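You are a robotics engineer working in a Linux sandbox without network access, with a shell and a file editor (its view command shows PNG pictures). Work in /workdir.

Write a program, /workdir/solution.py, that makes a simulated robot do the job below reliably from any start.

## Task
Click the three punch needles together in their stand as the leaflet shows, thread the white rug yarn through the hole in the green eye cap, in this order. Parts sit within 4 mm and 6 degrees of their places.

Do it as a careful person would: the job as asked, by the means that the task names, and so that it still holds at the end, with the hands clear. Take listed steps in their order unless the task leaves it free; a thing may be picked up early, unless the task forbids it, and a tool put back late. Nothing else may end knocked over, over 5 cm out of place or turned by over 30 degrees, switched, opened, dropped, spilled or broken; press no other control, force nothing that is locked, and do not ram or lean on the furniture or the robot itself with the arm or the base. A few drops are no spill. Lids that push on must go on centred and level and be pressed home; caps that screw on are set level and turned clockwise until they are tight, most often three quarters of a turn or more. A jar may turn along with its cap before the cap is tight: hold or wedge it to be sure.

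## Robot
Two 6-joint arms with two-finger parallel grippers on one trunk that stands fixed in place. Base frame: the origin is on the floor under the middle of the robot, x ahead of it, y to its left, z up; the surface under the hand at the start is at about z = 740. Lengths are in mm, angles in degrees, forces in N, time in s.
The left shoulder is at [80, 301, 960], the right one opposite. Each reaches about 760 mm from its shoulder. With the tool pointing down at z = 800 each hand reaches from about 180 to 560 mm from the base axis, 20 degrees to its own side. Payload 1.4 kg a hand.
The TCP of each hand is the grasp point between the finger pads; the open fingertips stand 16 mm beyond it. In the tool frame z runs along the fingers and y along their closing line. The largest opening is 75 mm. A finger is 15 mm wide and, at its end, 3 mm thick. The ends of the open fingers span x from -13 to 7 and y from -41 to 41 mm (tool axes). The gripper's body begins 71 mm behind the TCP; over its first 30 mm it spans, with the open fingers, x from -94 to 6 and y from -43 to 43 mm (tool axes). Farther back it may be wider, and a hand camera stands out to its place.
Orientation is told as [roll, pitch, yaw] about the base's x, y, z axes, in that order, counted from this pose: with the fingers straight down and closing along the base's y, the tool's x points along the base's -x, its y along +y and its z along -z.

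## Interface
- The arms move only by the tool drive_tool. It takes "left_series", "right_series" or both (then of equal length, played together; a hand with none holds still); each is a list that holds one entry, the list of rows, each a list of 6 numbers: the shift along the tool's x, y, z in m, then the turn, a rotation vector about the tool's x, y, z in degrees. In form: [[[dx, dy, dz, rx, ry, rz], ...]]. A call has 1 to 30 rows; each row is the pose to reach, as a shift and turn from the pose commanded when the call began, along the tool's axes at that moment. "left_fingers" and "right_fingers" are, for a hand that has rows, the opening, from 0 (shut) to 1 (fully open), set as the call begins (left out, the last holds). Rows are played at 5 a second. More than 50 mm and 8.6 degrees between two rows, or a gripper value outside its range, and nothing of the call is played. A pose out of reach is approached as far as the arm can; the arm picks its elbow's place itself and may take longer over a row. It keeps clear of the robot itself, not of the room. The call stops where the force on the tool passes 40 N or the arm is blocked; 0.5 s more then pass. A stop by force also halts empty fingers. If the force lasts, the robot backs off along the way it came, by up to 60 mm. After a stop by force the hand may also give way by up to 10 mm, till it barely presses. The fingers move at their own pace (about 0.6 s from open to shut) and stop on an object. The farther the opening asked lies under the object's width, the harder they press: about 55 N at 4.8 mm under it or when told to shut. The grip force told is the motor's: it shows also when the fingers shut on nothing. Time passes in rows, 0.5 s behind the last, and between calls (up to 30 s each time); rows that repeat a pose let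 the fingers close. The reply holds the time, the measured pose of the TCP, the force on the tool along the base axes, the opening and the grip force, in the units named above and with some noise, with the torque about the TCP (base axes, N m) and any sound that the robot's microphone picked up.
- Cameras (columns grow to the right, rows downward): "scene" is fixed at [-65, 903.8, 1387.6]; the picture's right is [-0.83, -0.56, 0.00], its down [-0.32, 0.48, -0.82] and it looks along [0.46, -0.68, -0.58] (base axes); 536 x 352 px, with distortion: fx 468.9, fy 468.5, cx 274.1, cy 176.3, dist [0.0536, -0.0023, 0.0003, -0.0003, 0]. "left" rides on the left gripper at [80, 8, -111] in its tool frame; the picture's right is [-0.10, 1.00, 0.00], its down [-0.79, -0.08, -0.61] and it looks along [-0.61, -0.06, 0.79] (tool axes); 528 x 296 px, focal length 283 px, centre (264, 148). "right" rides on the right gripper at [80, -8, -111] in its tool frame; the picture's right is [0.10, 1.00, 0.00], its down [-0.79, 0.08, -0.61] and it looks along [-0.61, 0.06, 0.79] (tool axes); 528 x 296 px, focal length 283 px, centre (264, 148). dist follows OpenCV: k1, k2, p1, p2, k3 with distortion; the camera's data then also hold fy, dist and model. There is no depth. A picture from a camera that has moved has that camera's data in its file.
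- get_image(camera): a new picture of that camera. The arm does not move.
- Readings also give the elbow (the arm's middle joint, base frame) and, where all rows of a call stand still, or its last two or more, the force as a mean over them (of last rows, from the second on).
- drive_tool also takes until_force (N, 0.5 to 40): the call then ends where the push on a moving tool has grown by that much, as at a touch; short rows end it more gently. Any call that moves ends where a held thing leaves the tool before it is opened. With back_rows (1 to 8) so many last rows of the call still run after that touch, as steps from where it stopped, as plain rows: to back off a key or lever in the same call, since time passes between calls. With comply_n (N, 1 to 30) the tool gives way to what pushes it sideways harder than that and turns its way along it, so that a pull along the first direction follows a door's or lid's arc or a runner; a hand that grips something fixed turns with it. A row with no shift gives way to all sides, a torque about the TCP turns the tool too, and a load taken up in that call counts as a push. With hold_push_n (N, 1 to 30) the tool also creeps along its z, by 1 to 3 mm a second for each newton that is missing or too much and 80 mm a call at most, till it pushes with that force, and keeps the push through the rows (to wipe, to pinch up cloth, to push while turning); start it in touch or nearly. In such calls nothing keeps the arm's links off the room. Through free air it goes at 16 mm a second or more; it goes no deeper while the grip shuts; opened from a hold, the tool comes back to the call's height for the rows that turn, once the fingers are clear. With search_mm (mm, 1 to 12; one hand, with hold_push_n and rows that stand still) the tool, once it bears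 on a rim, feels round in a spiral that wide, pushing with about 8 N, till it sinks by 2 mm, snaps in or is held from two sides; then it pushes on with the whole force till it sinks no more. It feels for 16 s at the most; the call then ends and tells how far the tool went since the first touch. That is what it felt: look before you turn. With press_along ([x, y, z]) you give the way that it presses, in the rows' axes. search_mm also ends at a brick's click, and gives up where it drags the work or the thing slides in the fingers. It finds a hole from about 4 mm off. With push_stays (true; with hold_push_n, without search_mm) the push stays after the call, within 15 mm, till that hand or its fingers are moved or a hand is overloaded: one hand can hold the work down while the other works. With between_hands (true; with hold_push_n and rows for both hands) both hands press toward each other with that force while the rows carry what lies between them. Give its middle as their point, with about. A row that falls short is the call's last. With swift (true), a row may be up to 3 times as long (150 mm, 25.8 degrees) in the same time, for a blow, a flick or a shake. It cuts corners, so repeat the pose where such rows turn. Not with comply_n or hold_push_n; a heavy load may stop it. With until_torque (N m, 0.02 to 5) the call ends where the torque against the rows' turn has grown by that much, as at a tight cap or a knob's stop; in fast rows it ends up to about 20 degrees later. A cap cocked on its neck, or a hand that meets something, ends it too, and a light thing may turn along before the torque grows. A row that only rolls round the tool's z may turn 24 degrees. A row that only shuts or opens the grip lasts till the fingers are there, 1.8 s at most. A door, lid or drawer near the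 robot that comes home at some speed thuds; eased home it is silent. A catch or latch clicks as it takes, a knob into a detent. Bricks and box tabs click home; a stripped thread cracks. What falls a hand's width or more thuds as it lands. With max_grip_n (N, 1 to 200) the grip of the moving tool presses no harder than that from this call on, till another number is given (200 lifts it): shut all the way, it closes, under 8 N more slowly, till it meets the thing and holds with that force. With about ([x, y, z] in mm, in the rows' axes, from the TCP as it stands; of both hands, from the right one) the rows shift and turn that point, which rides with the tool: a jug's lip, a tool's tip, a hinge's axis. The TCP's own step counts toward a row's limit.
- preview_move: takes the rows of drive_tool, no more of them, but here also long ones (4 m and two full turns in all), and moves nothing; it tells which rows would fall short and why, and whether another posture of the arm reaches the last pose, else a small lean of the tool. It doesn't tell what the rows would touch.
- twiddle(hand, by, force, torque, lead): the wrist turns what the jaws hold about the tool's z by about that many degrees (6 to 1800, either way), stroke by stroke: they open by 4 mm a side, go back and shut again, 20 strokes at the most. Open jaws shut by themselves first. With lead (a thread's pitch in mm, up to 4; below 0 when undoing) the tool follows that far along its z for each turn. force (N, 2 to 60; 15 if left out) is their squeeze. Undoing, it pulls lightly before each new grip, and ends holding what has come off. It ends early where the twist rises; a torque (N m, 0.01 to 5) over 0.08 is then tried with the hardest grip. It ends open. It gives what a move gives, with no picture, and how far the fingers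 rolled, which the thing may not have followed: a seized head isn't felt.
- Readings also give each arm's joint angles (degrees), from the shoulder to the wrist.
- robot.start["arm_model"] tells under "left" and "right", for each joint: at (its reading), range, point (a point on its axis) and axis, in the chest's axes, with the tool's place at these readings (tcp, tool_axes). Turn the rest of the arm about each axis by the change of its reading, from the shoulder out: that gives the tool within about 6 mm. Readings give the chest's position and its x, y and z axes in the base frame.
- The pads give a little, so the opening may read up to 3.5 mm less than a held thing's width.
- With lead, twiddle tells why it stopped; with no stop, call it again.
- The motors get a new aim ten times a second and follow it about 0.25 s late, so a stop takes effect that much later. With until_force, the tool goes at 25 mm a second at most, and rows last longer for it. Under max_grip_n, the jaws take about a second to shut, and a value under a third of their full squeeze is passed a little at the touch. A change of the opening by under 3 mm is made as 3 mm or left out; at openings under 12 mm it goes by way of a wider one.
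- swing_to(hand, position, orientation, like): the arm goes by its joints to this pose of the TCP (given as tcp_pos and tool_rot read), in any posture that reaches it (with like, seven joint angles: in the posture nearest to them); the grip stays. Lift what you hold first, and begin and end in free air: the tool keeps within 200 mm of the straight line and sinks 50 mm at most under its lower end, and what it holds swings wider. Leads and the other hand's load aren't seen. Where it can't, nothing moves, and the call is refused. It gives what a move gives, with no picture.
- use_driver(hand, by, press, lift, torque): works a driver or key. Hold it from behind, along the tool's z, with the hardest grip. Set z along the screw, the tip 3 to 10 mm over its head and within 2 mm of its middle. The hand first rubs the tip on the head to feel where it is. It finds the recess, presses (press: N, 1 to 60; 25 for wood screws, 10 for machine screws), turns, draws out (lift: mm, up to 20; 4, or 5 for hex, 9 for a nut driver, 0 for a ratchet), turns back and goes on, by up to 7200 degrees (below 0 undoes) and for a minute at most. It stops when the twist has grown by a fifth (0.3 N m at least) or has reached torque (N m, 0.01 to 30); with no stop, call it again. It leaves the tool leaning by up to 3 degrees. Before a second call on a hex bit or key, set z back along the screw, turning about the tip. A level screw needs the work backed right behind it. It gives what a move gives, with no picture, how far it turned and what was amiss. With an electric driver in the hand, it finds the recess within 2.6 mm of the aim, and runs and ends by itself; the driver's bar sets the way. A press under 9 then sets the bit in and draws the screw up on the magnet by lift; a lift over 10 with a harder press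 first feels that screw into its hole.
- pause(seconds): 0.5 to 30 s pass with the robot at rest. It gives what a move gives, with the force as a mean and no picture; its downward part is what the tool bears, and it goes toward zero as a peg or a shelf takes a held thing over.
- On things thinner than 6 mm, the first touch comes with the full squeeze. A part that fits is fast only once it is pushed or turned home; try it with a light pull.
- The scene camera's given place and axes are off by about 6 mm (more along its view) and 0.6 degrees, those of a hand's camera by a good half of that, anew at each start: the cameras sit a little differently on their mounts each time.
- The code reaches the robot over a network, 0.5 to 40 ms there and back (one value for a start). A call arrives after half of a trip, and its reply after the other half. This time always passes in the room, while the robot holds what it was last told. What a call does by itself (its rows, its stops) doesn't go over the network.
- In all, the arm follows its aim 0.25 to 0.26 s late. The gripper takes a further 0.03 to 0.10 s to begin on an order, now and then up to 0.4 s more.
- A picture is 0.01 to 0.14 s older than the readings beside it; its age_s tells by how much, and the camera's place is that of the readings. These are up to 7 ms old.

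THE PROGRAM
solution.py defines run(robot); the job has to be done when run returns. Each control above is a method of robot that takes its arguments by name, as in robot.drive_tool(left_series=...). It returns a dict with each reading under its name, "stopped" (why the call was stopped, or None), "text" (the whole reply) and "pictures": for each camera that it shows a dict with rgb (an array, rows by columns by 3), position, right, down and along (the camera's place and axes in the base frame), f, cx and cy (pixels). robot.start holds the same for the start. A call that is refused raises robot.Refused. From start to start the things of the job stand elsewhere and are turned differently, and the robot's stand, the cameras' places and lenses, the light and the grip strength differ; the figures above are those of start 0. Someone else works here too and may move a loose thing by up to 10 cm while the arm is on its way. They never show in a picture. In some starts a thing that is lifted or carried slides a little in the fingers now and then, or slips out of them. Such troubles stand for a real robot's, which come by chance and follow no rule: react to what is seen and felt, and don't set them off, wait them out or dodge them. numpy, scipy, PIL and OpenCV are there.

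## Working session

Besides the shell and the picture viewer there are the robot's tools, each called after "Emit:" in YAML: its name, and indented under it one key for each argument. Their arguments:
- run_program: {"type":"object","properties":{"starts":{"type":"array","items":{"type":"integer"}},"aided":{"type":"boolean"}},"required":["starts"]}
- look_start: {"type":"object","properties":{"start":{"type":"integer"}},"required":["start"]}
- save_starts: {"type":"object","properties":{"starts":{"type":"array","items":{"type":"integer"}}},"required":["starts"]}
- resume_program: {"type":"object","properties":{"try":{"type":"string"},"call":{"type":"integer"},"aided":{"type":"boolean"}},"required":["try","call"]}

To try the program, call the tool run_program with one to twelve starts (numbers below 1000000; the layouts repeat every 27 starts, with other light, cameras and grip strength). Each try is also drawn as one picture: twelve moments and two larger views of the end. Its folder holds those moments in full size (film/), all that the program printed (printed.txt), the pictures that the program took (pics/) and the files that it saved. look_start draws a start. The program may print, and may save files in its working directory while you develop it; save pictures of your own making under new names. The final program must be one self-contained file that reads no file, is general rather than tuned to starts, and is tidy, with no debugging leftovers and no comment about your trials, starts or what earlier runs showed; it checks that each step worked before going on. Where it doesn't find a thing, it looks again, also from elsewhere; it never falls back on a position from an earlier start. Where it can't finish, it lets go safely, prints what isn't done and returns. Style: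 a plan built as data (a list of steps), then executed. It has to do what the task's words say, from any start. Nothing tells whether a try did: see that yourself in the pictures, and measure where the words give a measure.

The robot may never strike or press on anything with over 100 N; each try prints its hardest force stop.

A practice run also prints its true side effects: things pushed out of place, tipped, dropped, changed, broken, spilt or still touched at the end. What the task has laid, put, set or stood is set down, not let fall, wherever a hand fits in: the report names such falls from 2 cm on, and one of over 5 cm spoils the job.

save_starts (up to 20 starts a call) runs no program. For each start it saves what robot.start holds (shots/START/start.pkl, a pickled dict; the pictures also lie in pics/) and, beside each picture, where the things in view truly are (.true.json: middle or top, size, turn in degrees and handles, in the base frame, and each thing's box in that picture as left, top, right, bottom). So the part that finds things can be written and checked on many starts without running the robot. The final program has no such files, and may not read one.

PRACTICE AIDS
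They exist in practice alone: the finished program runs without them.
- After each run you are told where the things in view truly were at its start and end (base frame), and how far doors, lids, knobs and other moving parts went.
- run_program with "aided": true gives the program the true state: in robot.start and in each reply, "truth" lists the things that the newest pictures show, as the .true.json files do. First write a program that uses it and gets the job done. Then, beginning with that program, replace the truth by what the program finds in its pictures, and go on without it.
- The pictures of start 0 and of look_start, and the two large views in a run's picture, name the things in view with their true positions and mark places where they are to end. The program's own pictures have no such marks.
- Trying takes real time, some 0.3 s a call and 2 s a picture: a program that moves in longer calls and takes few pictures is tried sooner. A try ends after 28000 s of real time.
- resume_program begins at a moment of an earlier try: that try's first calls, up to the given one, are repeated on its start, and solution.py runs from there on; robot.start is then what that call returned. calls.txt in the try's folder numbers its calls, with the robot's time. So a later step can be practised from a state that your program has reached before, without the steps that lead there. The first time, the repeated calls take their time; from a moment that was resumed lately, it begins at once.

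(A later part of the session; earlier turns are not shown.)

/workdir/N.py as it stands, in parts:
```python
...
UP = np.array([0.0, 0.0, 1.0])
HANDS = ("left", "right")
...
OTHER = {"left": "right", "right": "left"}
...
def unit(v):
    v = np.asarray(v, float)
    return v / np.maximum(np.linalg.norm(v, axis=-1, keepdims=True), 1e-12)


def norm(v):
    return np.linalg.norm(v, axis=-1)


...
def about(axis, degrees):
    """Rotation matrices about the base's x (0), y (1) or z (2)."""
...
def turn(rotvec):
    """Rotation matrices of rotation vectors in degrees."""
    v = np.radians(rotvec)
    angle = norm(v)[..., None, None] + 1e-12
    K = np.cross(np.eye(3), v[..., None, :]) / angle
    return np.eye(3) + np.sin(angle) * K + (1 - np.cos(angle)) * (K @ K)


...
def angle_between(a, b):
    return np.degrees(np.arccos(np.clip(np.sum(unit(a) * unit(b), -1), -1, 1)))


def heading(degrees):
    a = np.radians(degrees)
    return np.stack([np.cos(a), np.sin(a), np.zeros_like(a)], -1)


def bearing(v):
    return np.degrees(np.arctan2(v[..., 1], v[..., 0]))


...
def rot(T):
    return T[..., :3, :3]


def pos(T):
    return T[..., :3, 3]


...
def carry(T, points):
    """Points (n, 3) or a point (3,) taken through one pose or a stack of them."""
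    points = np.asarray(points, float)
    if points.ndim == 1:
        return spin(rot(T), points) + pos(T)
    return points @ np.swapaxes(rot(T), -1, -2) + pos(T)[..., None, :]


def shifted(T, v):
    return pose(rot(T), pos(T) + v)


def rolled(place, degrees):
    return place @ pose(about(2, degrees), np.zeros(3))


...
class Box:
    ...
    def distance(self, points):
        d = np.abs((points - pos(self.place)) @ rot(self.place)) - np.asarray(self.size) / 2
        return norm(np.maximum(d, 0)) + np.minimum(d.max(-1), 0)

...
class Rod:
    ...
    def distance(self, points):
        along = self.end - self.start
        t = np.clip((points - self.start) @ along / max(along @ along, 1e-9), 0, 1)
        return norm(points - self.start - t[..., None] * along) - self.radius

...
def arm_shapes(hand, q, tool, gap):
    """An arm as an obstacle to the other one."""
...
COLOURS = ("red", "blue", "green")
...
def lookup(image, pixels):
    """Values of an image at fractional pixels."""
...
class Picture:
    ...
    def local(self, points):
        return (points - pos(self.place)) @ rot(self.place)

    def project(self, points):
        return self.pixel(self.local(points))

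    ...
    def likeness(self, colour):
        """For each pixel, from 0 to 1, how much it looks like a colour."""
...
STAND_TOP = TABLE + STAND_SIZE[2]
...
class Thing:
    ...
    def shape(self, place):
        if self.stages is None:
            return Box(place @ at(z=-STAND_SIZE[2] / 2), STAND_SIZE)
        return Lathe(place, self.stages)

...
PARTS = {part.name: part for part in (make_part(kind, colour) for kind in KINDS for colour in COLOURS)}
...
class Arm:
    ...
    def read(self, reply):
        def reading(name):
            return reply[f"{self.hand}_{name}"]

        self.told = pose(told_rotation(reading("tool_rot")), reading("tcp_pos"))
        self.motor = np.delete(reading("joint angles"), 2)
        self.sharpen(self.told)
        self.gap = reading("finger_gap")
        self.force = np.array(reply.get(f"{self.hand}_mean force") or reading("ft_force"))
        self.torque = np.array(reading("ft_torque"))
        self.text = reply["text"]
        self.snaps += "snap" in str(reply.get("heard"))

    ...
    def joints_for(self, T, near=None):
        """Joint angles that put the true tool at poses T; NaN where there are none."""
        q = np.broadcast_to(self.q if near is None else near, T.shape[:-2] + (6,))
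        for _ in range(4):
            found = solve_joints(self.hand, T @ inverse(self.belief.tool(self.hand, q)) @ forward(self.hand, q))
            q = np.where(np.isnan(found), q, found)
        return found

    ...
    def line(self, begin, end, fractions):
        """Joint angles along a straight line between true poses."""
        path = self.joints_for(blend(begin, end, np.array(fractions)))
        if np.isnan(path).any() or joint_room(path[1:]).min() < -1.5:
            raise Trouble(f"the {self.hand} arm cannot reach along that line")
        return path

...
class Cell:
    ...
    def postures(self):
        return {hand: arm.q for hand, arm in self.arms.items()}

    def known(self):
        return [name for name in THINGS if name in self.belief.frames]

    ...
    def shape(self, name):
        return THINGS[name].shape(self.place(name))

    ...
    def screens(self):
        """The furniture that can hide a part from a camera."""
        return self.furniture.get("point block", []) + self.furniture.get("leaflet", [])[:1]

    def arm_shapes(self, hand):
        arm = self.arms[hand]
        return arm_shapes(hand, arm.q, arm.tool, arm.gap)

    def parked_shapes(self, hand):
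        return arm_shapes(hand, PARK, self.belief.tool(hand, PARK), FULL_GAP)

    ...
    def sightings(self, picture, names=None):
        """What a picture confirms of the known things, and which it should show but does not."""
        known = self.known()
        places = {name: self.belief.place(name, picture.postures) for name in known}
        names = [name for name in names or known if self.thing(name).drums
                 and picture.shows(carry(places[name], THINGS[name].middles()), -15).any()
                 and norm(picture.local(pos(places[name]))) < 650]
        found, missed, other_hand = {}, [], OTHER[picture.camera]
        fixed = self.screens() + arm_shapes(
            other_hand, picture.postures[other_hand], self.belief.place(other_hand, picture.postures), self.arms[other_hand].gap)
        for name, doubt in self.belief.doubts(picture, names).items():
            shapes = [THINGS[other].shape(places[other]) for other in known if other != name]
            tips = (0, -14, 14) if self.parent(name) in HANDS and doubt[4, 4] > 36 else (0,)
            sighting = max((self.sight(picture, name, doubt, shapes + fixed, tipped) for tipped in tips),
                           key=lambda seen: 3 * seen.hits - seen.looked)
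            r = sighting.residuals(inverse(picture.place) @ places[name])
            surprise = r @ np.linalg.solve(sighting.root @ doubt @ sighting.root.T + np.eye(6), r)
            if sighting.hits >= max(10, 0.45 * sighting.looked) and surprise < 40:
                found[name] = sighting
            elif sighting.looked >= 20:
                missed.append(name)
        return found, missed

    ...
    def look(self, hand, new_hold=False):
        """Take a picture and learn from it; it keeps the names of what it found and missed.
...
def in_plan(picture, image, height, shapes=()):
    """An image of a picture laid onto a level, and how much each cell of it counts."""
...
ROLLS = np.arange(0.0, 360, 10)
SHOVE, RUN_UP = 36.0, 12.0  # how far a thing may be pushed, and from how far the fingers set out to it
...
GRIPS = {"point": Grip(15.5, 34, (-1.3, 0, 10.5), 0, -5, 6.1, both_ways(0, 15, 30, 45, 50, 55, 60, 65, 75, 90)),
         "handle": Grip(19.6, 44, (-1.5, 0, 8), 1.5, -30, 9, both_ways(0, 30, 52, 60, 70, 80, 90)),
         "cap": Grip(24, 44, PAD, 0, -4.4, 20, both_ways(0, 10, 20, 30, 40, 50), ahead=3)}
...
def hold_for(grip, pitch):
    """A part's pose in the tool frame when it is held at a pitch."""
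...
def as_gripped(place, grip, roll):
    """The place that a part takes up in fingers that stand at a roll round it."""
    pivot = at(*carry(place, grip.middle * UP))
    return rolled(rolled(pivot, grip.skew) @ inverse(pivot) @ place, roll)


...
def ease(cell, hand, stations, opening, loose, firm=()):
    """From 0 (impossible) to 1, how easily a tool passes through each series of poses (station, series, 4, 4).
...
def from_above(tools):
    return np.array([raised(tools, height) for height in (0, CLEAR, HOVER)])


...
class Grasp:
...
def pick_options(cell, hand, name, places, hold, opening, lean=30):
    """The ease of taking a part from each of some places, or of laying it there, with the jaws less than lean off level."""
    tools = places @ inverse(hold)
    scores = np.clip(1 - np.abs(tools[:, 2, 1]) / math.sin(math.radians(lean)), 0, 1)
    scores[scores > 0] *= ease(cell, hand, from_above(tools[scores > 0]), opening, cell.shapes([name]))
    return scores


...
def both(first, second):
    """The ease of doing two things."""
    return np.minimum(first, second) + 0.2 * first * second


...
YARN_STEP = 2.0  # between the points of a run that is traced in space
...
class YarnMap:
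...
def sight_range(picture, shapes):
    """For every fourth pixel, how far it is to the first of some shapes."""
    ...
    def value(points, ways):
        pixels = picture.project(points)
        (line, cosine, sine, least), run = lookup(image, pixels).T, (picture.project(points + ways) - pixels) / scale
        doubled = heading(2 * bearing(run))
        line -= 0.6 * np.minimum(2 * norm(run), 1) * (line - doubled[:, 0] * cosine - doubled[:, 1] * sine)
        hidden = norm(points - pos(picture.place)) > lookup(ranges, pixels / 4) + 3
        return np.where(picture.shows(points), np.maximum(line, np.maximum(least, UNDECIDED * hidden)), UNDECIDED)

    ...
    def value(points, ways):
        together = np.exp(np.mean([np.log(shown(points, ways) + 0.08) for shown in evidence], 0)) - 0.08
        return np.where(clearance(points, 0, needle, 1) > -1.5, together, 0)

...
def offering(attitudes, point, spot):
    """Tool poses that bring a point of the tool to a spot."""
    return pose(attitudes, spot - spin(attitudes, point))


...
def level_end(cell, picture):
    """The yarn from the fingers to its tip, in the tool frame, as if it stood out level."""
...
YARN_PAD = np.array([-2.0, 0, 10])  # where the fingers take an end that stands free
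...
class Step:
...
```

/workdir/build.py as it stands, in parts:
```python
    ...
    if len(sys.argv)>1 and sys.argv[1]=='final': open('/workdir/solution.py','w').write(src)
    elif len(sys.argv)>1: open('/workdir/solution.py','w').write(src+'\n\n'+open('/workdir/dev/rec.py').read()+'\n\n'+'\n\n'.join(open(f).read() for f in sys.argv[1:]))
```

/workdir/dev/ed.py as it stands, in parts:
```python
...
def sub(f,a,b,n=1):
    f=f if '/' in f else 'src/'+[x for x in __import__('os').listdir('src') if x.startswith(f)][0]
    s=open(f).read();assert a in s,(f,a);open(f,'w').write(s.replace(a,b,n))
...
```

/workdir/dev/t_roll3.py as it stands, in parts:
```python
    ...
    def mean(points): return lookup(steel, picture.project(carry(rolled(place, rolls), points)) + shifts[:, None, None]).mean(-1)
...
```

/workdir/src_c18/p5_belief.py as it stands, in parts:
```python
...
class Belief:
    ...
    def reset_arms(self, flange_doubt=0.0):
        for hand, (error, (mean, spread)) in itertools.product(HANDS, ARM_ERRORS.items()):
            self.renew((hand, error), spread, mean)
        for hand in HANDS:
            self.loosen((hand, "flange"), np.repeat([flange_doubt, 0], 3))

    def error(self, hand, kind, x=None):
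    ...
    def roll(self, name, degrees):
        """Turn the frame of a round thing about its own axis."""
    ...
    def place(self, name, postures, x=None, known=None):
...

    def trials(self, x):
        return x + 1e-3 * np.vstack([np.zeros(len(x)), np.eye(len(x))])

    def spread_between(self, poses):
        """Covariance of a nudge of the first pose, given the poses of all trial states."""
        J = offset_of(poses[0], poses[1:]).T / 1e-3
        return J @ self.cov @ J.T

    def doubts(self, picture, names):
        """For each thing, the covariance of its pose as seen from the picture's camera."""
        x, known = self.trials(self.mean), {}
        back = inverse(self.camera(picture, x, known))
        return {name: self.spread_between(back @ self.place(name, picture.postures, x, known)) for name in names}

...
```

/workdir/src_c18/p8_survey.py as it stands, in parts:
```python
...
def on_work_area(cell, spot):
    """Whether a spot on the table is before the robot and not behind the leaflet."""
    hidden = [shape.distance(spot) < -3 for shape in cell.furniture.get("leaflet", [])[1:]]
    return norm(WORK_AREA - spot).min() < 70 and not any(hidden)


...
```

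```bash
cd /workdir; grep -n "\.torque" dev/full.py dev/trace.py dev/rec.py | head -3; grep -n ".\{126,\}" src/* | cut -c1-200; sed -n '/def outline/,+14p' src/p3*
```

```text
src/p3_sight.py:168:            points.append(heading(angles[keep]) * (self.radius - self.bevel * (not steep)) + (z - sign * self.bevel * steep) * UP)
src/p3_sight.py:297:            fit += np.subtract(*(lookup(picture.likeness(drum.colour), uv + step + shifts[:, None]) for step in (-out, out))).sum(1)
src/p4_things.py:90:    scores = lookup(steel, (picture.project(carry(rolled(place, rolls), ring)) - middle) / scale + shifts[:, None, None]).mean(-1)
src/p7_cell.py:265:            other_hand, picture.postures[other_hand], self.belief.place(other_hand, picture.postures), self.arms[other_hand].gap)
src/p8_survey.py:180:                    or not on_work_area(cell, spots[0]) or any(norm(spots - spot).min() < 9 for spot in tried) or any(s.distance(spots).min() < 3 for s in own)):
src/p8_survey.py:222:    if angle_between(axis, rot(flat)[:, 2]) < (30 if part.kind == "cap" else 5) and abs(flat[2, 3] - place[2, 3]) < tolerance:
src/p8_survey.py:301:    plans = [in_plan(picture, np.dstack([picture.likeness(colour) for colour in COLOURS]), STAND_TOP) for picture in pictures]
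src/p9_grasps.py:38:                                 ("handle", [(19.6, 1.5, 0.5), (17, -17, 0.45), (17, 20, 0.45)], (8, 5, 3.3)), ("cap", [], ()))}
src/p9_grasps.py:138:        table[hand, pitch] = np.maximum(scores, np.roll(scores, len(ROLLS) // 2) if PARTS[name].kind == "cap" else scores.max())
src/p9_grasps.py:153:            scores = pick_options(cell, hand, name, as_gripped(place, grip, rolls), holds, grip.opening, 60 if grip.spare else 30)
src/p9_grasps.py:194:            scores.append(both(pick_options(cell, hand, name, rolled(places[-1], rolls), hold_for(grip, pitch), grip.opening),
src/p9_grasps.py:204:    scores = both(np.repeat(scores[best], 2) + 0.02, pick_options(cell, hand, name, places, hold, GRIPS[PARTS[name].kind].opening))
src/p9_grasps.py:244:        scores[live] = np.minimum(scores[live], ease(cell, hand, from_above(shifted(tools[live], gone - RUN_UP * way)), 0, obstacles))
src/p9_grasps.py:256:            grasps.append(Grasp(hand, grip, pitch, roll, score / (1 + 5 * norm(bend)) / (1 + abs(pitch) / 60 + (pitch / 42) ** 6)))
src/pa_steps.py:129:    keep_off = cell.arm_shapes(hand) + arm_shapes(hand, arm.joints_for(lowered), lowered, arm.grip.opening) + [Rod(own, spot, 0)]
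src/pb_yarn.py:43:        return path[:len(path) - 2 + corner] + [path[corner - 3] + distance * ways[k] for distance in np.arange(step, 7, step)]
src/pb_yarn.py:48:    """Points along a line on the table, as far as value(points) shows it or until it joins itself or the points before it."""
src/pb_yarn.py:157:            fan = line[0] + heading(bearing(line[0] - line[3]) + np.arange(-60, 61, 10)) * np.arange(7.0, 24, 2)[:, None, None]
src/pb_yarn.py:181:        ends = [end for end in ends if end.close and end.bare > 0.75 or not end.close and norm(looked - end.line[0]).min() > 25]
src/pb_yarn.py:233:    """The evidence of several pictures together, in which one that denies the yarn weighs most; none runs inside the needle."""
src/pb_yarn.py:246:    angles, turns = np.vstack([np.column_stack([np.full(count, angle), np.arange(count) * 360 / count]) for angle, count in rings]).T
src/pb_yarn.py:263:        gains = YARN_STEP * (value(tips, ways) - np.interp(length - expected, [-5, 1, 9], [0.17, 0.43, 0.43 + 0.15 * (expected > 0)])) - costs
src/pc_thread.py:4:SQUARE, ASKEW = np.array([22, 12, 5]), np.array([42, 34, 10])  # limits to the angles of a pinch: for threading, for moving the yarn
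src/pc_thread.py:125:    cell.held, longer = sorted((first, level_end(cell, cell.look(hand))), key=len)  # what lies behind it moves between the two
src/pc_thread.py:152:    scores *= (2 + np.sum(unit(travel) * ways, -1)) / (1 + (reach / pinch.leash) ** 10 + (150 / reach) ** 3 + norm(travel) / 1000)
src/pc_thread.py:455:    out, *down = (eye + (norm(pad - eye) + share * wanted)[:, None] * rot(about(2, bearing(cell.threaded) + aside) @ about(1, angle))[..., 0]
src/pc_thread.py:458:    stations = np.array([offering(turn(f * bend) @ rot(tool), YARN_PAD, spot) for f, spot in zip(np.arange(1, 7) / 6, spots)])
src/pd_plan.py:28:        return Step(f"turn the eye of the {name} across the stand", square_eye, subject, (name,), stage, vital=False, tries=2)
src/pd_plan.py:33:            loose = [(f"{colours[k]} handle", colours[:k]) for k in (1, 2)] + [(f"{colour} cap", colours) for colour in colours]
src/pd_plan.py:34:            plan += [Step(f"lay the {name} handy", make_handy, None, (name, before), vital=False, tries=2) for name, before in loose]
    def outline(self, eye):
        """Points and tangents of the colour's border seen from eye, and points inside it."""
        origin = np.array([*self.at, 0.0])
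        eye = eye - origin
        facing = math.degrees(math.atan2(eye[1], eye[0]))
        half = math.degrees(math.acos(min(1.0, self.radius / max(math.hypot(eye[0], eye[1]), 1e-6))))
        angles = facing + np.arange(-174.0, 180, 12)
        front = np.abs(angles - facing) < half
        points, tangents = [np.zeros((0, 3))], [np.zeros((0, 3))]
        steep = abs(eye[2]) > math.hypot(eye[0], eye[1])
        for z, sign in ((self.high, 1), (self.low, -1)):
            if self.kind == "disc":
                keep = np.full(len(angles), sign > 0)
            elif self.kind == "solid" and sign * (eye[2] - z) > 0:
                keep = ~front
    def outline(self, eye):
        return self.points, self.tangents, self.inside


def finger_seam(gap):
    """The edges of the two fingers that their camera sees against the table, in the tool frame."""
    tip, heel, pad = (5.6, 0, 14.9), (-8.1, 0, 14.9), (-41.2, 0, -35)
    outer, kink, root = (5.6, 2.35, 14.9), (7.6, 6.1, -14.4), (7.4, 20.5, -48)
    lines = [(outer, kink, 6, (0, -1, 0)), (kink, root, 10, (0, -1, 0)), (tip, outer, 2, (0, 0, -1))]
    if gap > 30:
        lines += [(tip, heel, 3, (0, 1, -1)), (heel, pad, 12, (0, 1, 0))]
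    rows = []
    for side, (a, b, count, inward) in itertools.product((-1, 1), lines):
        way = np.subtract(b, a)
        for point in a + np.linspace(0, 1, count + 2)[1:-1, None] * way + [0, gap / 2, 0]:
```

```bash
cd /workdir; export OMP_NUM_THREADS=1 OPENBLAS_NUM_THREADS=1; cat src/pb*
```

```text
# ---------------------------------------------------------------- finding the yarn

YARN_LEVEL = TABLE + 1.5
YARN_STEP = 2.0  # between the points of a run that is traced in space
LONGEST_RUN = 70.0
UNDECIDED = 0.28
YARN_LENGTH = 700.0  # from the skein to the free end
LOOSE_YARN = Box(at(500, 100, TABLE), np.array([900, 1400, 44]))  # its loops may stand up from the table


def strands(picture, width):
    """For each pixel, from 0 to 1, how much it looks like the middle of a pale line about so many pixels wide.

    Such a line may be lighter or darker than its ground. Two more channels hold its doubled angle.
    """
    rgb, reach, angles, contrasts = picture.rgb, int(1.6 * width + 2), np.arange(0, 180, 22.5), []
    shades = np.dstack([rgb.mean(-1), 1.3 * (rgb[..., 0] - rgb[..., 2]), 1.3 * (rgb[..., 1] - rgb[..., ::2].mean(-1))])
    grid = np.stack(np.meshgrid(*[np.arange(-reach, reach + 1.0)] * 2), -1)
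    for angle in angles:
        offsets = [grid @ about(2, angle)[:2, :2] - [0, side * (0.75 * width + 1)] for side in (-1, 0, 1)]
        kernels = [np.exp(-norm(offset / [0.85 * width + 0.7, 0.23 * width + 0.35]) ** 2) for offset in offsets]
        left, middle, right = (cv2.filter2D(shades, -1, kernel / kernel.sum()) for kernel in kernels)
        step, rise = right - left, middle - left
        between = np.clip(np.sum(rise * step, -1) / (np.sum(step**2, -1) + 1), 0, 1)
        contrasts.append(np.maximum(norm(rise - between[..., None] * step) - 0.07 * norm(step), 0))
    soft, contrasts = cv2.GaussianBlur(rgb, (0, 0), 0.2 * width), np.stack(contrasts, -1)
    bright = soft.max(-1)
    pale = np.clip((0.33 - (bright - soft.min(-1)) / (bright + 25)) / 0.14, 0, 1) * np.clip(bright / 40 - 1.7, 0, 1)
    line = contrasts.max(-1) * pale / (0.3 * bright + 90)
    crest = line / (cv2.dilate(line, np.ones((3, 3)), iterations=max(round(width / 3), 1)) + 0.005)
    channels = np.dstack([np.ones_like(line), unit(contrasts**2 @ heading(2 * angles)[:, :2])])
    return (channels * (np.clip(4.5 * line - 0.12, 0, 1) * crest)[..., None]).astype(np.float32)


def past_kink(value, path, step, before):
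    """A path that ends at a sharp bend of a line, carried on round that bend; None where the line ends there."""
    ways = heading(np.arange(0.0, 360, 10))
    probes = np.array(path[-3:])[:, None, None] + ways[:, None] * np.arange(5.0, 14, 2)[:, None]
    fresh = norm(probes[..., None, :] - [*before, *path]).min(-1) > 3.5
    fits = np.sort(value(probes) * fresh)[..., :3].mean(-1)
    corner, k = np.unravel_index(fits.argmax(), fits.shape)
    if fits.max() > 0.35:
        return path[:len(path) - 2 + corner] + [path[corner - 3] + distance * ways[k] for distance in np.arange(step, 7, step)]
    return None


def follow_strand(value, start, direction, step, most=YARN_LENGTH, before=()):
    """Points along a line on the table, as far as value(points) shows it or until it joins itself or the points before it."""
    path, turns = [start], np.arange(-44.0, 45, 4)
    while len(path) * step < most:
        ways = heading(direction + turns)
        values = value(path[-1] + ways[:, None] * step * np.array([0.7, 1.2, 1.8, 2.5])[:, None])
        k = np.argmax(values.mean(-1) * (1 - (turns / 90) ** 2))
        if values[k].max() > 0.22:
            path.append(path[-1] + step * ways[k])
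        elif len(path) > 3 and (longer := past_kink(value, path, step, before)):
            path = longer
        else:
            break
        direction = bearing(path[-1] - path[-2])
        if len(path) > 12 and norm(np.array(path[-8:])[:, None] - [*before, *path[:-12]]).min(-1).max() < 0.8 * step:
            del path[-8:]
            break
    path = np.array(path)
    return path[:1 + max([0, *np.flatnonzero(value(path) > 0.22)])]


def strand_through(value, seed, step, origin):
    """The whole line that passes through a point; the half that sets out toward an origin is traced first."""
    directions = bearing(origin - seed) + np.arange(-90, 90, 10)
    probes = seed + heading(directions)[:, None] * step * np.linspace(-3, 3, 9)[:, None]
    direction = directions[value(probes).mean(-1).argmax()]
    first = follow_strand(value, seed, direction, step)[:0:-1]
    return np.vstack([first, follow_strand(value, seed, direction + 180, step, before=first)])


def point_along(line, distance):
    lengths = np.concatenate([[0], np.cumsum(norm(np.diff(line, axis=0)))])
    return np.stack([np.interp(distance, lengths, column) for column in line.T], -1)


def length_of(line):
    return norm(np.diff(line, axis=0)).sum()


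def plain_evidence(picture, spot):
    """A function that tells from 0 to 1 how well a picture shows yarn at points near a spot on the table."""
    image = strands(picture, 3 * picture.f[0] / norm(picture.local(spot)))
    return lambda points: lookup(image, picture.project(points))[..., 0] * picture.shows(points)


def realign(picture, line, distance):
    """A line on the table, shifted onto the yarn that a close picture shows round a distance along it."""
    shifts = np.array(list(itertools.product(range(-12, 13), range(-12, 13), [0])))
    stretch = point_along(line, distance + np.arange(-24, 25, 2.0))
    fits = plain_evidence(picture, stretch[12])(stretch + shifts[:, None]).mean(-1)
    return line + shifts[np.argmax(fits / (1 + norm(shifts) / 30) - 0.1 * shifts.any(-1))]


@dataclass
class End:
    """A line of yarn on the table that may begin at its free end."""
    line: np.ndarray
    bare: float  # the share of open table round its beginning
    close: bool  # that has been seen from close by
    merit: float


class YarnMap:
    """What pictures show of the yarn on the table."""

    def __init__(self, cell, pictures=()):
        self.skein = cell.furniture["skein"][0].place
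        self.sums = np.zeros(PLAN.shape[:2] + (4,), np.float32)  # of yarn, wood and closeness, and of their weights
        for picture in pictures:
            self.add(cell, picture)

    def solids(self, cell):
        skein = Rod(carry(self.skein, [-32, 0, 0]), carry(self.skein, [32, 0, 0]), 33)
        return [*map(cell.shape, cell.known()), skein, *cell.furniture["point block"], *cell.furniture["leaflet"]]

    def add(self, cell, picture, spot=None):
        """Take a picture in; a close one of a spot replaces what the others have shown round there."""
        width = 2.5 if spot is None else 3 * picture.f[0] / norm(picture.local(spot))
        line = cv2.dilate(strands(picture, width)[..., 0], np.ones((2 * int(width / 4) + 1,) * 2))
        layers = np.dstack([line, 1 - paleness(picture), np.full_like(line, spot is not None), np.ones_like(line)])
        layers, weight = in_plan(picture, layers, YARN_LEVEL, self.solids(cell))
        if spot is not None:
            layers[norm(PLAN - spot[:2]) > 70, 2] = 0
            self.sums *= 1 - weight[..., None]
        self.sums += weight[..., None] ** 2 * layers

    def spots(self, least):
        """Where it shows yarn at least so well, the nearest to the skein first."""
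        spots = plan_points(YARN_LEVEL)[self.layers()[..., 0] > least]
        return spots[np.argsort(norm(spots - pos(self.skein)))]

    def layers(self):
        """Yarn, wood and closeness; what has not been seen counts as half wood."""
        layers = (self.sums[..., :3] + np.float32([0, 0.001, 0])) / (self.sums[..., 3:] + 0.002)
        layers[..., 0] *= np.pad(ndimage.uniform_filter(layers[..., 1], 9)[1:-1, 1:-1] > 0.35, 1)
        layers[norm(PLAN - pos(self.skein)[:2]) > YARN_LENGTH, 0] = 0
        return layers

    def ends(self, cell):
        """Both ends of every line, the likeliest free end first."""
        layers, seeds, lines, ends = self.layers(), self.spots(0.45), [], []

        def shown(points):
            return lookup(layers, (points[..., :2] - PLAN_CORNER) / PLAN_STEP)

        while len(seeds):
            found = strand_through(lambda points: shown(points)[..., 0], seeds[0], 3.0, pos(self.skein))
            seeds = seeds[1:][norm(seeds[1:, None] - found).min(-1) > 6]
            lines += [found, found[::-1]] * (len(found) > 11)
        for line in lines:
            fan = line[0] + heading(bearing(line[0] - line[3]) + np.arange(-60, 61, 10)) * np.arange(7.0, 24, 2)[:, None, None]
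            yarn, wood, close = np.moveaxis(shown(fan), -1, 0)
            bare = np.mean(wood * (clearance(fan, 0, self.solids(cell) + cell.furniture["skein"]) > 3))
            bare *= cell.yarn_fold is None or norm(line[0] - cell.yarn_fold) > 20
            merit = bare**2 * (1 - 0.8 * yarn[:5].max()) * np.sqrt(np.sum(shown(line)[:200, 0] ** 2))
            ends.append(End(line, bare, close[:4].min() > 0.6, merit))
        return sorted(ends, key=lambda end: -end.merit)

    def outermost(self, cell):
        """The longest line, from where it is farthest from the skein."""
        line = max((end.line for end in self.ends(cell)), key=len, default=None)
        if line is None:
            raise Trouble("the yarn is not to be found")
        k = norm(line - pos(self.skein)).argmax()
        return max(line[k:], line[k::-1], key=len)


def examine_ends(cell, line):
    """Look closely at the beginning of a line and then at other likely ends; gives the line of the first that lies free."""
    looked = []
    while line is not None and len(looked) < 6:
        looked.append(point_along(line, 10))
        cell.yarn_map.add(cell, cell.view(looked[-1], (0, 25)), looked[-1])
        ends = [end for end in cell.yarn_map.ends(cell) if end.bare > 0.3]
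        ends = [end for end in ends if end.close and end.bare > 0.75 or not end.close and norm(looked - end.line[0]).min() > 25]
        line = ends[0].line if ends else None
        if ends and ends[0].close:
            return line
    return None


def find_yarn(cell):
    """Find the yarn's free end; tells whether that worked."""
    skein = pos(cell.furniture["skein"][0].place)
    near = pos(cell.place(EYED)) if cell.yarn is None else cell.yarn[0]
    between = norm(WORK_AREA - skein) + norm(WORK_AREA - near) < norm(skein - near) + 300
    cell.yarn = examine_ends(cell, cell.yarn)
    for points, count in ((WORK_AREA[between], 8), (WORK_AREA, 14)):
        if cell.yarn is None:
            cell.yarn_map = YarnMap(cell, search(cell, points, count))
            cell.yarn = examine_ends(cell, next((end.line for end in cell.yarn_map.ends(cell)), None))
    return cell.yarn is not None


def sight_range(picture, shapes):
    """For every fourth pixel, how far it is to the first of some shapes."""
    rays = picture.ray(np.stack(np.meshgrid(*(np.arange(0, size + 4, 4) for size in picture.size)), -1))
    ranges = np.full(rays.shape[:-1], 40.0)
    for _ in range(24):
        ranges += np.maximum(clearance(pos(picture.place) + ranges[..., None] * rays, 0, shapes) - 1, 0)
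    return ranges.astype(np.float32)


def yarn_evidence(cell, picture, spot):
    """A function that tells from 0 to 1 how well a picture shows yarn that runs through points near a spot along directions.

    Where they are hidden or lie before a pale ground, it is undecided.
    """
    scale, other = picture.f[0] / norm(picture.local(spot)), OTHER[picture.camera]
    pale = cv2.blur(paleness(picture) * np.clip((picture.rgb.min(-1) - 60) / 100, 0, 1), (5 * round(3 * scale) + 1,) * 2)
    image = np.dstack([strands(picture, 3 * scale), np.clip(pale - 0.4, 0, UNDECIDED)])
    shapes = arm_shapes(other, picture.postures[other], cell.belief.place(other, picture.postures), cell.arms[other].gap)
    ranges = sight_range(picture, shapes + [cell.shape(name) for name in cell.known() if name in PARTS])

    def value(points, ways):
        pixels = picture.project(points)
        (line, cosine, sine, least), run = lookup(image, pixels).T, (picture.project(points + ways) - pixels) / scale
        doubled = heading(2 * bearing(run))
        line -= 0.6 * np.minimum(2 * norm(run), 1) * (line - doubled[:, 0] * cosine - doubled[:, 1] * sine)
        hidden = norm(points - pos(picture.place)) > lookup(ranges, pixels / 4) + 3
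        return np.where(picture.shows(points), np.maximum(line, np.maximum(least, UNDECIDED * hidden)), UNDECIDED)

    return value


def agreement(cell, pictures, spot):
    """The evidence of several pictures together, in which one that denies the yarn weighs most; none runs inside the needle."""
    evidence = [yarn_evidence(cell, picture, spot) for picture in pictures]
    needle = [cell.shape(name) for name in (EYED, support_of(EYED)) if name in cell.known()]

    def value(points, ways):
        together = np.exp(np.mean([np.log(shown(points, ways) + 0.08) for shown in evidence], 0)) - 0.08
        return np.where(clearance(points, 0, needle, 1) > -1.5, together, 0)

    return value


def cone(*rings):
    """Directions round z, for each ring (angle, count) so many at that angle, and their angles."""
    angles, turns = np.vstack([np.column_stack([np.full(count, angle), np.arange(count) * 360 / count]) for angle, count in rings]).T
    return (about(2, turns) @ about(0, angles))[..., 2], angles


def trace_yarn(value, starts, penalties, way, spread, expected=0.0, longest=LONGEST_RUN):
    """The likeliest run of the yarn from one of some starts to its tip, setting out within an angle of a direction.

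    Up to its expected length, little evidence is enough.
    """
    bends, angles = cone((0, 1), (9, 6), (24, 6))
    ways, off = cone(*((angle, 1 + angle // 3) for angle in range(0, spread + 1, 15)))
    paths, ways = np.repeat(starts, len(ways), 0)[:, None], np.tile(spin(frame_along(way), ways), (len(starts), 1))
    totals = -(penalties[:, None] + (off / 70) ** 2).ravel()
    best, dips = (totals.max(), paths[totals.argmax()]), np.zeros(len(totals))
    parents, costs = np.arange(len(totals)), 0
    while len(parents) and (length := paths.shape[1] * YARN_STEP) <= longest:
        tips = paths[parents, -1] + YARN_STEP * ways
        gains = YARN_STEP * (value(tips, ways) - np.interp(length - expected, [-5, 1, 9], [0.17, 0.43, 0.43 + 0.15 * (expected > 0)])) - costs
        totals, dips = totals[parents] + gains, np.maximum(dips[parents] - gains, 0)
        order = np.argsort(-totals)[:4000]
        order = order[(dips[order] < 3) & (norm(paths[parents[order], :-4] - tips[order, None]) > 8).all(-1)]
        keep = order[np.sort(np.unique(np.round(np.hstack([tips / 0.9, ways / 0.3])[order]), True, axis=0)[1])[:600]]
        paths, totals, dips = np.hstack([paths[parents[keep]], tips[keep, None]]), totals[keep], dips[keep]
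        best = max([best, *zip(totals[:1], paths[:1])], key=lambda offer: offer[0])
        ways = np.einsum("nij,bj->nbi", frame_along(ways[keep]), bends).reshape(-1, 3)
        parents, costs = np.repeat(np.arange(len(keep)), len(bends)), np.tile((angles / 45) ** 2, len(keep))
    return best[1]


def patch(centre, way, reach):
    """Points of a disc square to a direction, and how far each is from its centre."""
    across = np.array(list(itertools.product(np.arange(-reach, reach + 0.1), np.arange(-reach, reach + 0.1), [0])))
    across = across[norm(across) <= reach]
    return centre + spin(frame_along(way), across), norm(across)


def watch(cell, spots, way, hands, pictures, count, keep_off=()):
    """Add pictures that show some spots along a direction from different sides, with nothing pale behind them."""
    pale, target, pictures = cell.furniture["leaflet"] + cell.furniture["skein"], spots.mean(0), list(pictures)
    screens = [cell.shape(name) for name in cell.known() if name in PARTS and name != EYED]
    screens += [shape for hand in HANDS if hand not in hands for shape in cell.arm_shapes(hand)]

    def dark_ground(sights):
        behind = target + sights[..., None, :] * np.arange(0.0, 330, 10)[:, None]
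        return np.clip(clearance(behind, 0, pale, 25).min(-1) / 25, 0.1, 1)

    def rate(sights):
        before = spots[:, None, None] - sights[:, None] * np.geomspace(3, 200, 20)[:, None]
        worth = dark_ground(sights) * (1 - (sights @ way) ** 2) ** 2
        worth *= np.clip(clearance(before, 0, screens, 3).min(-1) / 3, 0.03, 1).mean(0) ** 3
        taken = [unit(target - pos(picture.place)) for picture in pictures]
        for sight in taken:
            share = dark_ground(sight) / max(sum(map(dark_ground, taken)), 0.2)
            worth *= np.clip(np.abs(sights @ unit(np.cross(sight, way))), 0.1, 0.85) ** (2 * share)
        return worth

    for _ in range(count):
        pictures.append(cell.view(target, (0, 70), hands, rate, keep_off))
    return pictures
```

```bash
cd /workdir; export OMP_NUM_THREADS=1 OPENBLAS_NUM_THREADS=1; sed -n 160,170p src/p3*; sed -n 288,300p src/p3*; python3 - <<'E'
import sys
sys.path.insert(0,'/workdir/dev')
from ed import *
sub('p3','''            points.append(heading(angles[keep]) * (self.radius - self.bevel * (not steep)) + (z - sign * self.bevel * steep) * UP)
''','''            radius, height = self.radius - self.bevel * (not steep), z - sign * self.bevel * steep
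            points.append(heading(angles[keep]) * radius + height * UP)
''')
sub('p3','''            fit += np.subtract(*(lookup(picture.likeness(drum.colour), uv + step + shifts[:, None]) for step in (-out, out))).sum(1)
''','''            inner, outer = (lookup(picture.likeness(drum.colour), uv + step + shifts[:, None]) for step in (-out, out))
            fit += (inner - outer).sum(1)
''')
sub('p4','''    scores = lookup(steel, (picture.project(carry(rolled(place, rolls), ring)) - middle) / scale + shifts[:, None, None]).mean(-1)
''','''    pixels = (picture.project(carry(rolled(place, rolls), ring)) - middle) / scale
    scores = lookup(steel, pixels + shifts[:, None, None]).mean(-1)
''')
sub('p7','''        found, missed, other_hand = {}, [], OTHER[picture.camera]
        fixed = self.screens() + arm_shapes(
            other_hand, picture.postures[other_hand], self.belief.place(other_hand, picture.postures), self.arms[other_hand].gap)
''','''        found, missed, fixed = {}, [], self.screens() + self.other_arm_in(picture)
''')
sub('p7','''    def parked_shapes(self, hand):''','''    def other_arm_in(self, picture):
        """The shapes of the arm that did not take a picture, as it stood then."""
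        hand = OTHER[picture.camera]
        return arm_shapes(hand, picture.postures[hand], self.belief.place(hand, picture.postures), self.arms[hand].gap)

    def parked_shapes(self, hand):''')
sub('pb','''    scale, other = picture.f[0] / norm(picture.local(spot)), OTHER[picture.camera]
''','''    scale = picture.f[0] / norm(picture.local(spot))
''')
sub('pb','''    shapes = arm_shapes(other, picture.postures[other], cell.belief.place(other, picture.postures), cell.arms[other].gap)
    ranges = sight_range(picture, shapes + [cell.shape(name) for name in cell.known() if name in PARTS])
''','''    ranges = sight_range(picture, cell.other_arm_in(picture) + [cell.shape(name) for name in cell.known() if name in PARTS])
''')
sub('p8_s','''                    or not on_work_area(cell, spots[0]) or any(norm(spots - spot).min() < 9 for spot in tried) or any(s.distance(spots).min() < 3 for s in own)):
''','''                    or not on_work_area(cell, spots[0]) or any(norm(spots - spot).min() < 9 for spot in tried)
                    or any(shape.distance(spots).min() < 3 for shape in own)):
''')
sub('p8_s','''    if angle_between(axis, rot(flat)[:, 2]) < (30 if part.kind == "cap" else 5) and abs(flat[2, 3] - place[2, 3]) < tolerance:
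''','''    tilt, height = angle_between(axis, rot(flat)[:, 2]), abs(flat[2, 3] - place[2, 3])
    if tilt < (30 if part.kind == "cap" else 5) and height < tolerance:
''')
sub('p8_s','''    plans = [in_plan(picture, np.dstack([picture.likeness(colour) for colour in COLOURS]), STAND_TOP) for picture in pictures]
''','''    plans = [in_plan(picture, np.dstack([*map(picture.likeness, COLOURS)]), STAND_TOP) for picture in pictures]
''')
sub('p9','''(8, 5, 3.3)), ("cap", [], ()))}''','''(8, 5, 3.3)),
                                 ("cap", [], ()))}''')
sub('p9','''        table[hand, pitch] = np.maximum(scores, np.roll(scores, len(ROLLS) // 2) if PARTS[name].kind == "cap" else scores.max())
''','''        turned = np.roll(scores, len(ROLLS) // 2) if PARTS[name].kind == "cap" else scores.max()
        table[hand, pitch] = np.maximum(scores, turned)
''')
sub('p9','''        for hand in HANDS:
            scores = pick_options(cell, hand, name, as_gripped(place, grip, rolls), holds, grip.opening, 60 if grip.spare else 30)
''','''        places = as_gripped(place, grip, rolls)
        for hand in HANDS:
            scores = pick_options(cell, hand, name, places, holds, grip.opening, 60 if grip.spare else 30)
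''')
sub('p9','''            scores.append(both(pick_options(cell, hand, name, rolled(places[-1], rolls), hold_for(grip, pitch), grip.opening),
                               table[hand, pitch][np.round(rolls / 10).astype(int)]))
''','''            taking = pick_options(cell, hand, name, rolled(places[-1], rolls), hold_for(grip, pitch), grip.opening)
            scores.append(both(taking, table[hand, pitch][np.round(rolls / 10).astype(int)]))
''')
sub('p9','''    scores = both(np.repeat(scores[best], 2) + 0.02, pick_options(cell, hand, name, places, hold, GRIPS[PARTS[name].kind].opening))
    scores /= 1 + norm(pos(places) - pos(cell.place(name))) / 2500
''','''    laying = pick_options(cell, hand, name, places, hold, GRIPS[PARTS[name].kind].opening)
    scores = both(np.repeat(scores[best], 2) + 0.02, laying) / (1 + norm(pos(places) - pos(cell.place(name))) / 2500)
''')
sub('p9','''        scores[live] = np.minimum(scores[live], ease(cell, hand, from_above(shifted(tools[live], gone - RUN_UP * way)), 0, obstacles))
''','''        stations = from_above(shifted(tools[live], gone - RUN_UP * way))
        scores[live] = np.minimum(scores[live], ease(cell, hand, stations, 0, obstacles))
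''')
sub('p9','''            grasps.append(Grasp(hand, grip, pitch, roll, score / (1 + 5 * norm(bend)) / (1 + abs(pitch) / 60 + (pitch / 42) ** 6)))
''','''            strain = (1 + 5 * norm(bend)) * (1 + abs(pitch) / 60 + (pitch / 42) ** 6)
            grasps.append(Grasp(hand, grip, pitch, roll, score / strain))
''')
sub('pa','''    keep_off = cell.arm_shapes(hand) + arm_shapes(hand, arm.joints_for(lowered), lowered, arm.grip.opening) + [Rod(own, spot, 0)]
''','''    keep_off = cell.arm_shapes(hand) + arm_shapes(hand, arm.joints_for(lowered), lowered, arm.grip.opening)
    keep_off.append(Rod(own, spot, 0))
''')
sub('pb','''        return path[:len(path) - 2 + corner] + [path[corner - 3] + distance * ways[k] for distance in np.arange(step, 7, step)]
''','''        onward = [path[corner - 3] + distance * ways[k] for distance in np.arange(step, 7, step)]
        return path[:len(path) - 2 + corner] + onward
''')
sub('pb','''"""Points along a line on the table, as far as value(points) shows it or until it joins itself or the points before it."""''','''"""Points along a line on the table, as far as value(points) shows it or until it joins itself or those before."""''')
sub('pb','''            fan = line[0] + heading(bearing(line[0] - line[3]) + np.arange(-60, 61, 10)) * np.arange(7.0, 24, 2)[:, None, None]
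''','''            onward = heading(bearing(line[0] - line[3]) + np.arange(-60, 61, 10))
            fan = line[0] + onward * np.arange(7.0, 24, 2)[:, None, None]
''')
sub('pb','''        ends = [end for end in cell.yarn_map.ends(cell) if end.bare > 0.3]
        ends = [end for end in ends if end.close and end.bare > 0.75 or not end.close and norm(looked - end.line[0]).min() > 25]
''','''        ends = [end for end in cell.yarn_map.ends(cell)
                if (end.bare > 0.75 if end.close else end.bare > 0.3 and norm(looked - end.line[0]).min() > 25)]
''')
sub('pb','''"""The evidence of several pictures together, in which one that denies the yarn weighs most; none runs inside the needle."""''','''"""The evidence of several pictures together: one that denies the yarn weighs most, and none runs in the needle."""''')
sub('pb','''    angles, turns = np.vstack([np.column_stack([np.full(count, angle), np.arange(count) * 360 / count]) for angle, count in rings]).T
''','''    angles, turns = np.array([(angle, 360 * k / count) for angle, count in rings for k in range(count)]).T
''')
sub('pb','''        gains = YARN_STEP * (value(tips, ways) - np.interp(length - expected, [-5, 1, 9], [0.17, 0.43, 0.43 + 0.15 * (expected > 0)])) - costs
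''','''        needed = np.interp(length - expected, [-5, 1, 9], [0.17, 0.43, 0.43 + 0.15 * (expected > 0)])
        gains = YARN_STEP * (value(tips, ways) - needed) - costs
''')
sub('pc','''SQUARE, ASKEW = np.array([22, 12, 5]), np.array([42, 34, 10])  # limits to the angles of a pinch: for threading, for moving the yarn
''','''SQUARE = np.array([22, 12, 5])  # limits to the angles of a pinch for threading
ASKEW = np.array([42, 34, 10])  # and of one that only moves the yarn
''')
sub('pc','''    cell.held, longer = sorted((first, level_end(cell, cell.look(hand))), key=len)  # what lies behind it moves between the two
''','''    second = level_end(cell, cell.look(hand))  # what lies behind the end has moved meanwhile
    cell.held, longer = sorted((first, second), key=len)
''')
sub('pc','''    scores *= (2 + np.sum(unit(travel) * ways, -1)) / (1 + (reach / pinch.leash) ** 10 + (150 / reach) ** 3 + norm(travel) / 1000)
''','''    scores *= 2 + np.sum(unit(travel) * ways, -1)
    scores /= 1 + (reach / pinch.leash) ** 10 + (150 / reach) ** 3 + norm(travel) / 1000
''')
sub('pc','''    out, *down = (eye + (norm(pad - eye) + share * wanted)[:, None] * rot(about(2, bearing(cell.threaded) + aside) @ about(1, angle))[..., 0]
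                  for angle in np.linspace(np.minimum(dip, 20), dip, 3))
    spots = [pad + f * (out - pad) for f in (0.25, 0.5, 0.75, 1)] + down
    stations = np.array([offering(turn(f * bend) @ rot(tool), YARN_PAD, spot) for f, spot in zip(np.arange(1, 7) / 6, spots)])
''','''    ways = (about(2, bearing(cell.threaded) + aside) @ about(1, np.linspace(np.minimum(dip, 20), dip, 3)))[..., 0]
    out, *down = eye + (norm(pad - eye) + share * wanted)[:, None] * ways
    spots = [pad + f * (out - pad) for f in (0.25, 0.5, 0.75, 1)] + down
    stations = np.array([offering(turn(k / 6 * bend) @ rot(tool), YARN_PAD, spot) for k, spot in enumerate(spots, 1)])
''')
sub('pd','''        return Step(f"turn the eye of the {name} across the stand", square_eye, subject, (name,), stage, vital=False, tries=2)
''','''        words = f"turn the eye of the {name} across the stand"
        return Step(words, square_eye, subject, (name,), stage, vital=False, tries=2)
''')
sub('pd','''            loose = [(f"{colours[k]} handle", colours[:k]) for k in (1, 2)] + [(f"{colour} cap", colours) for colour in colours]
            plan += [Step(f"lay the {name} handy", make_handy, None, (name, before), vital=False, tries=2) for name, before in loose]
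''','''            loose = [(f"{colours[k]} handle", colours[:k]) for k in (1, 2)]
            loose += [(f"{colour} cap", colours) for colour in colours]
            for name, before in loose:
                plan.append(Step(f"lay the {name} handy", make_handy, None, (name, before), vital=False, tries=2))
''')
sub('p6','''        self.torque = np.array(reading("ft_torque"))
''','')
import re
f='/workdir/src/p5_belief.py';s=open(f).read()
s=s.replace('def trials(self, x):\n','def probes(self, x):\n        """A state, and the same with each of its numbers a little changed."""\n').replace('self.trials','self.probes').replace('all trial states','all probes');s=re.sub(r'\btrial\b','probe',s);open(f,'w').write(s)
f='/workdir/src/p8_survey.py';s=open(f).read();s=re.sub(r'\btrials\b','variants',s);open(f,'w').write(s)
E
grep -n "trial" src/* dev/full.py dev/trace.py | cut -c1-150; grep -n ".\{126,\}" src/* | cut -c1-200; python3 build.py
```

```text
        steep = abs(eye[2]) > math.hypot(eye[0], eye[1])
        for z, sign in ((self.high, 1), (self.low, -1)):
            if self.kind == "disc":
                keep = np.full(len(angles), sign > 0)
            elif self.kind == "solid" and sign * (eye[2] - z) > 0:
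                keep = ~front
            else:
                keep = front & (self.kind != "rod")
            points.append(heading(angles[keep]) * (self.radius - self.bevel * (not steep)) + (z - sign * self.bevel * steep) * UP)
            tangents.append(heading(angles[keep] + 90))
        if self.high - self.low > 2 and half > 15:
    """A place shifted across the view, by so many pixels at most, to where its drums best cover their colours."""
    shifts = np.array(list(itertools.product(np.linspace(-reach, reach, 1 + 2 * int(reach / 1.5)), repeat=2)))
    fit = -norm(shifts) / 50
    for drum in drums:
        points, _, inside = (carry(place, part) for part in drum.outline(carry(inverse(place), pos(picture.place))))
        seen = picture.shows(points)
        if drum.colour in COLOURS and seen.any():
            uv = picture.project(points[seen])
            out = 1.5 * unit(uv - picture.project(inside[seen]))
            fit += np.subtract(*(lookup(picture.likeness(drum.colour), uv + step + shifts[:, None]) for step in (-out, out))).sum(1)
    return shifted(place, rot(picture.place)[:, :2] @ (shifts[fit.argmax()] / picture.f) * picture.local(pos(place))[2])


src/p8_a_furniture.py:61:        trials = best + rng.normal(size=(40, len(best))) * sizes * scale * (np.arange(40) > 0)[:, None]
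src/p8_a_furniture.py:62:        best = trials[score(trials).argmax()]
src/p8_a_furniture.py:78:    def score(trials):
src/p8_a_furniture.py:79:        spots = points @ np.swapaxes(about(2, trials[:, 2])[:, :2, :2], 1, 2) + trials[:, None, :2]
src/p8_a_furniture.py:80:        values = lookup(maps, (spots - PLAN_CORNER) / PLAN_STEP).reshape(len(trials), len(points), -1)
```

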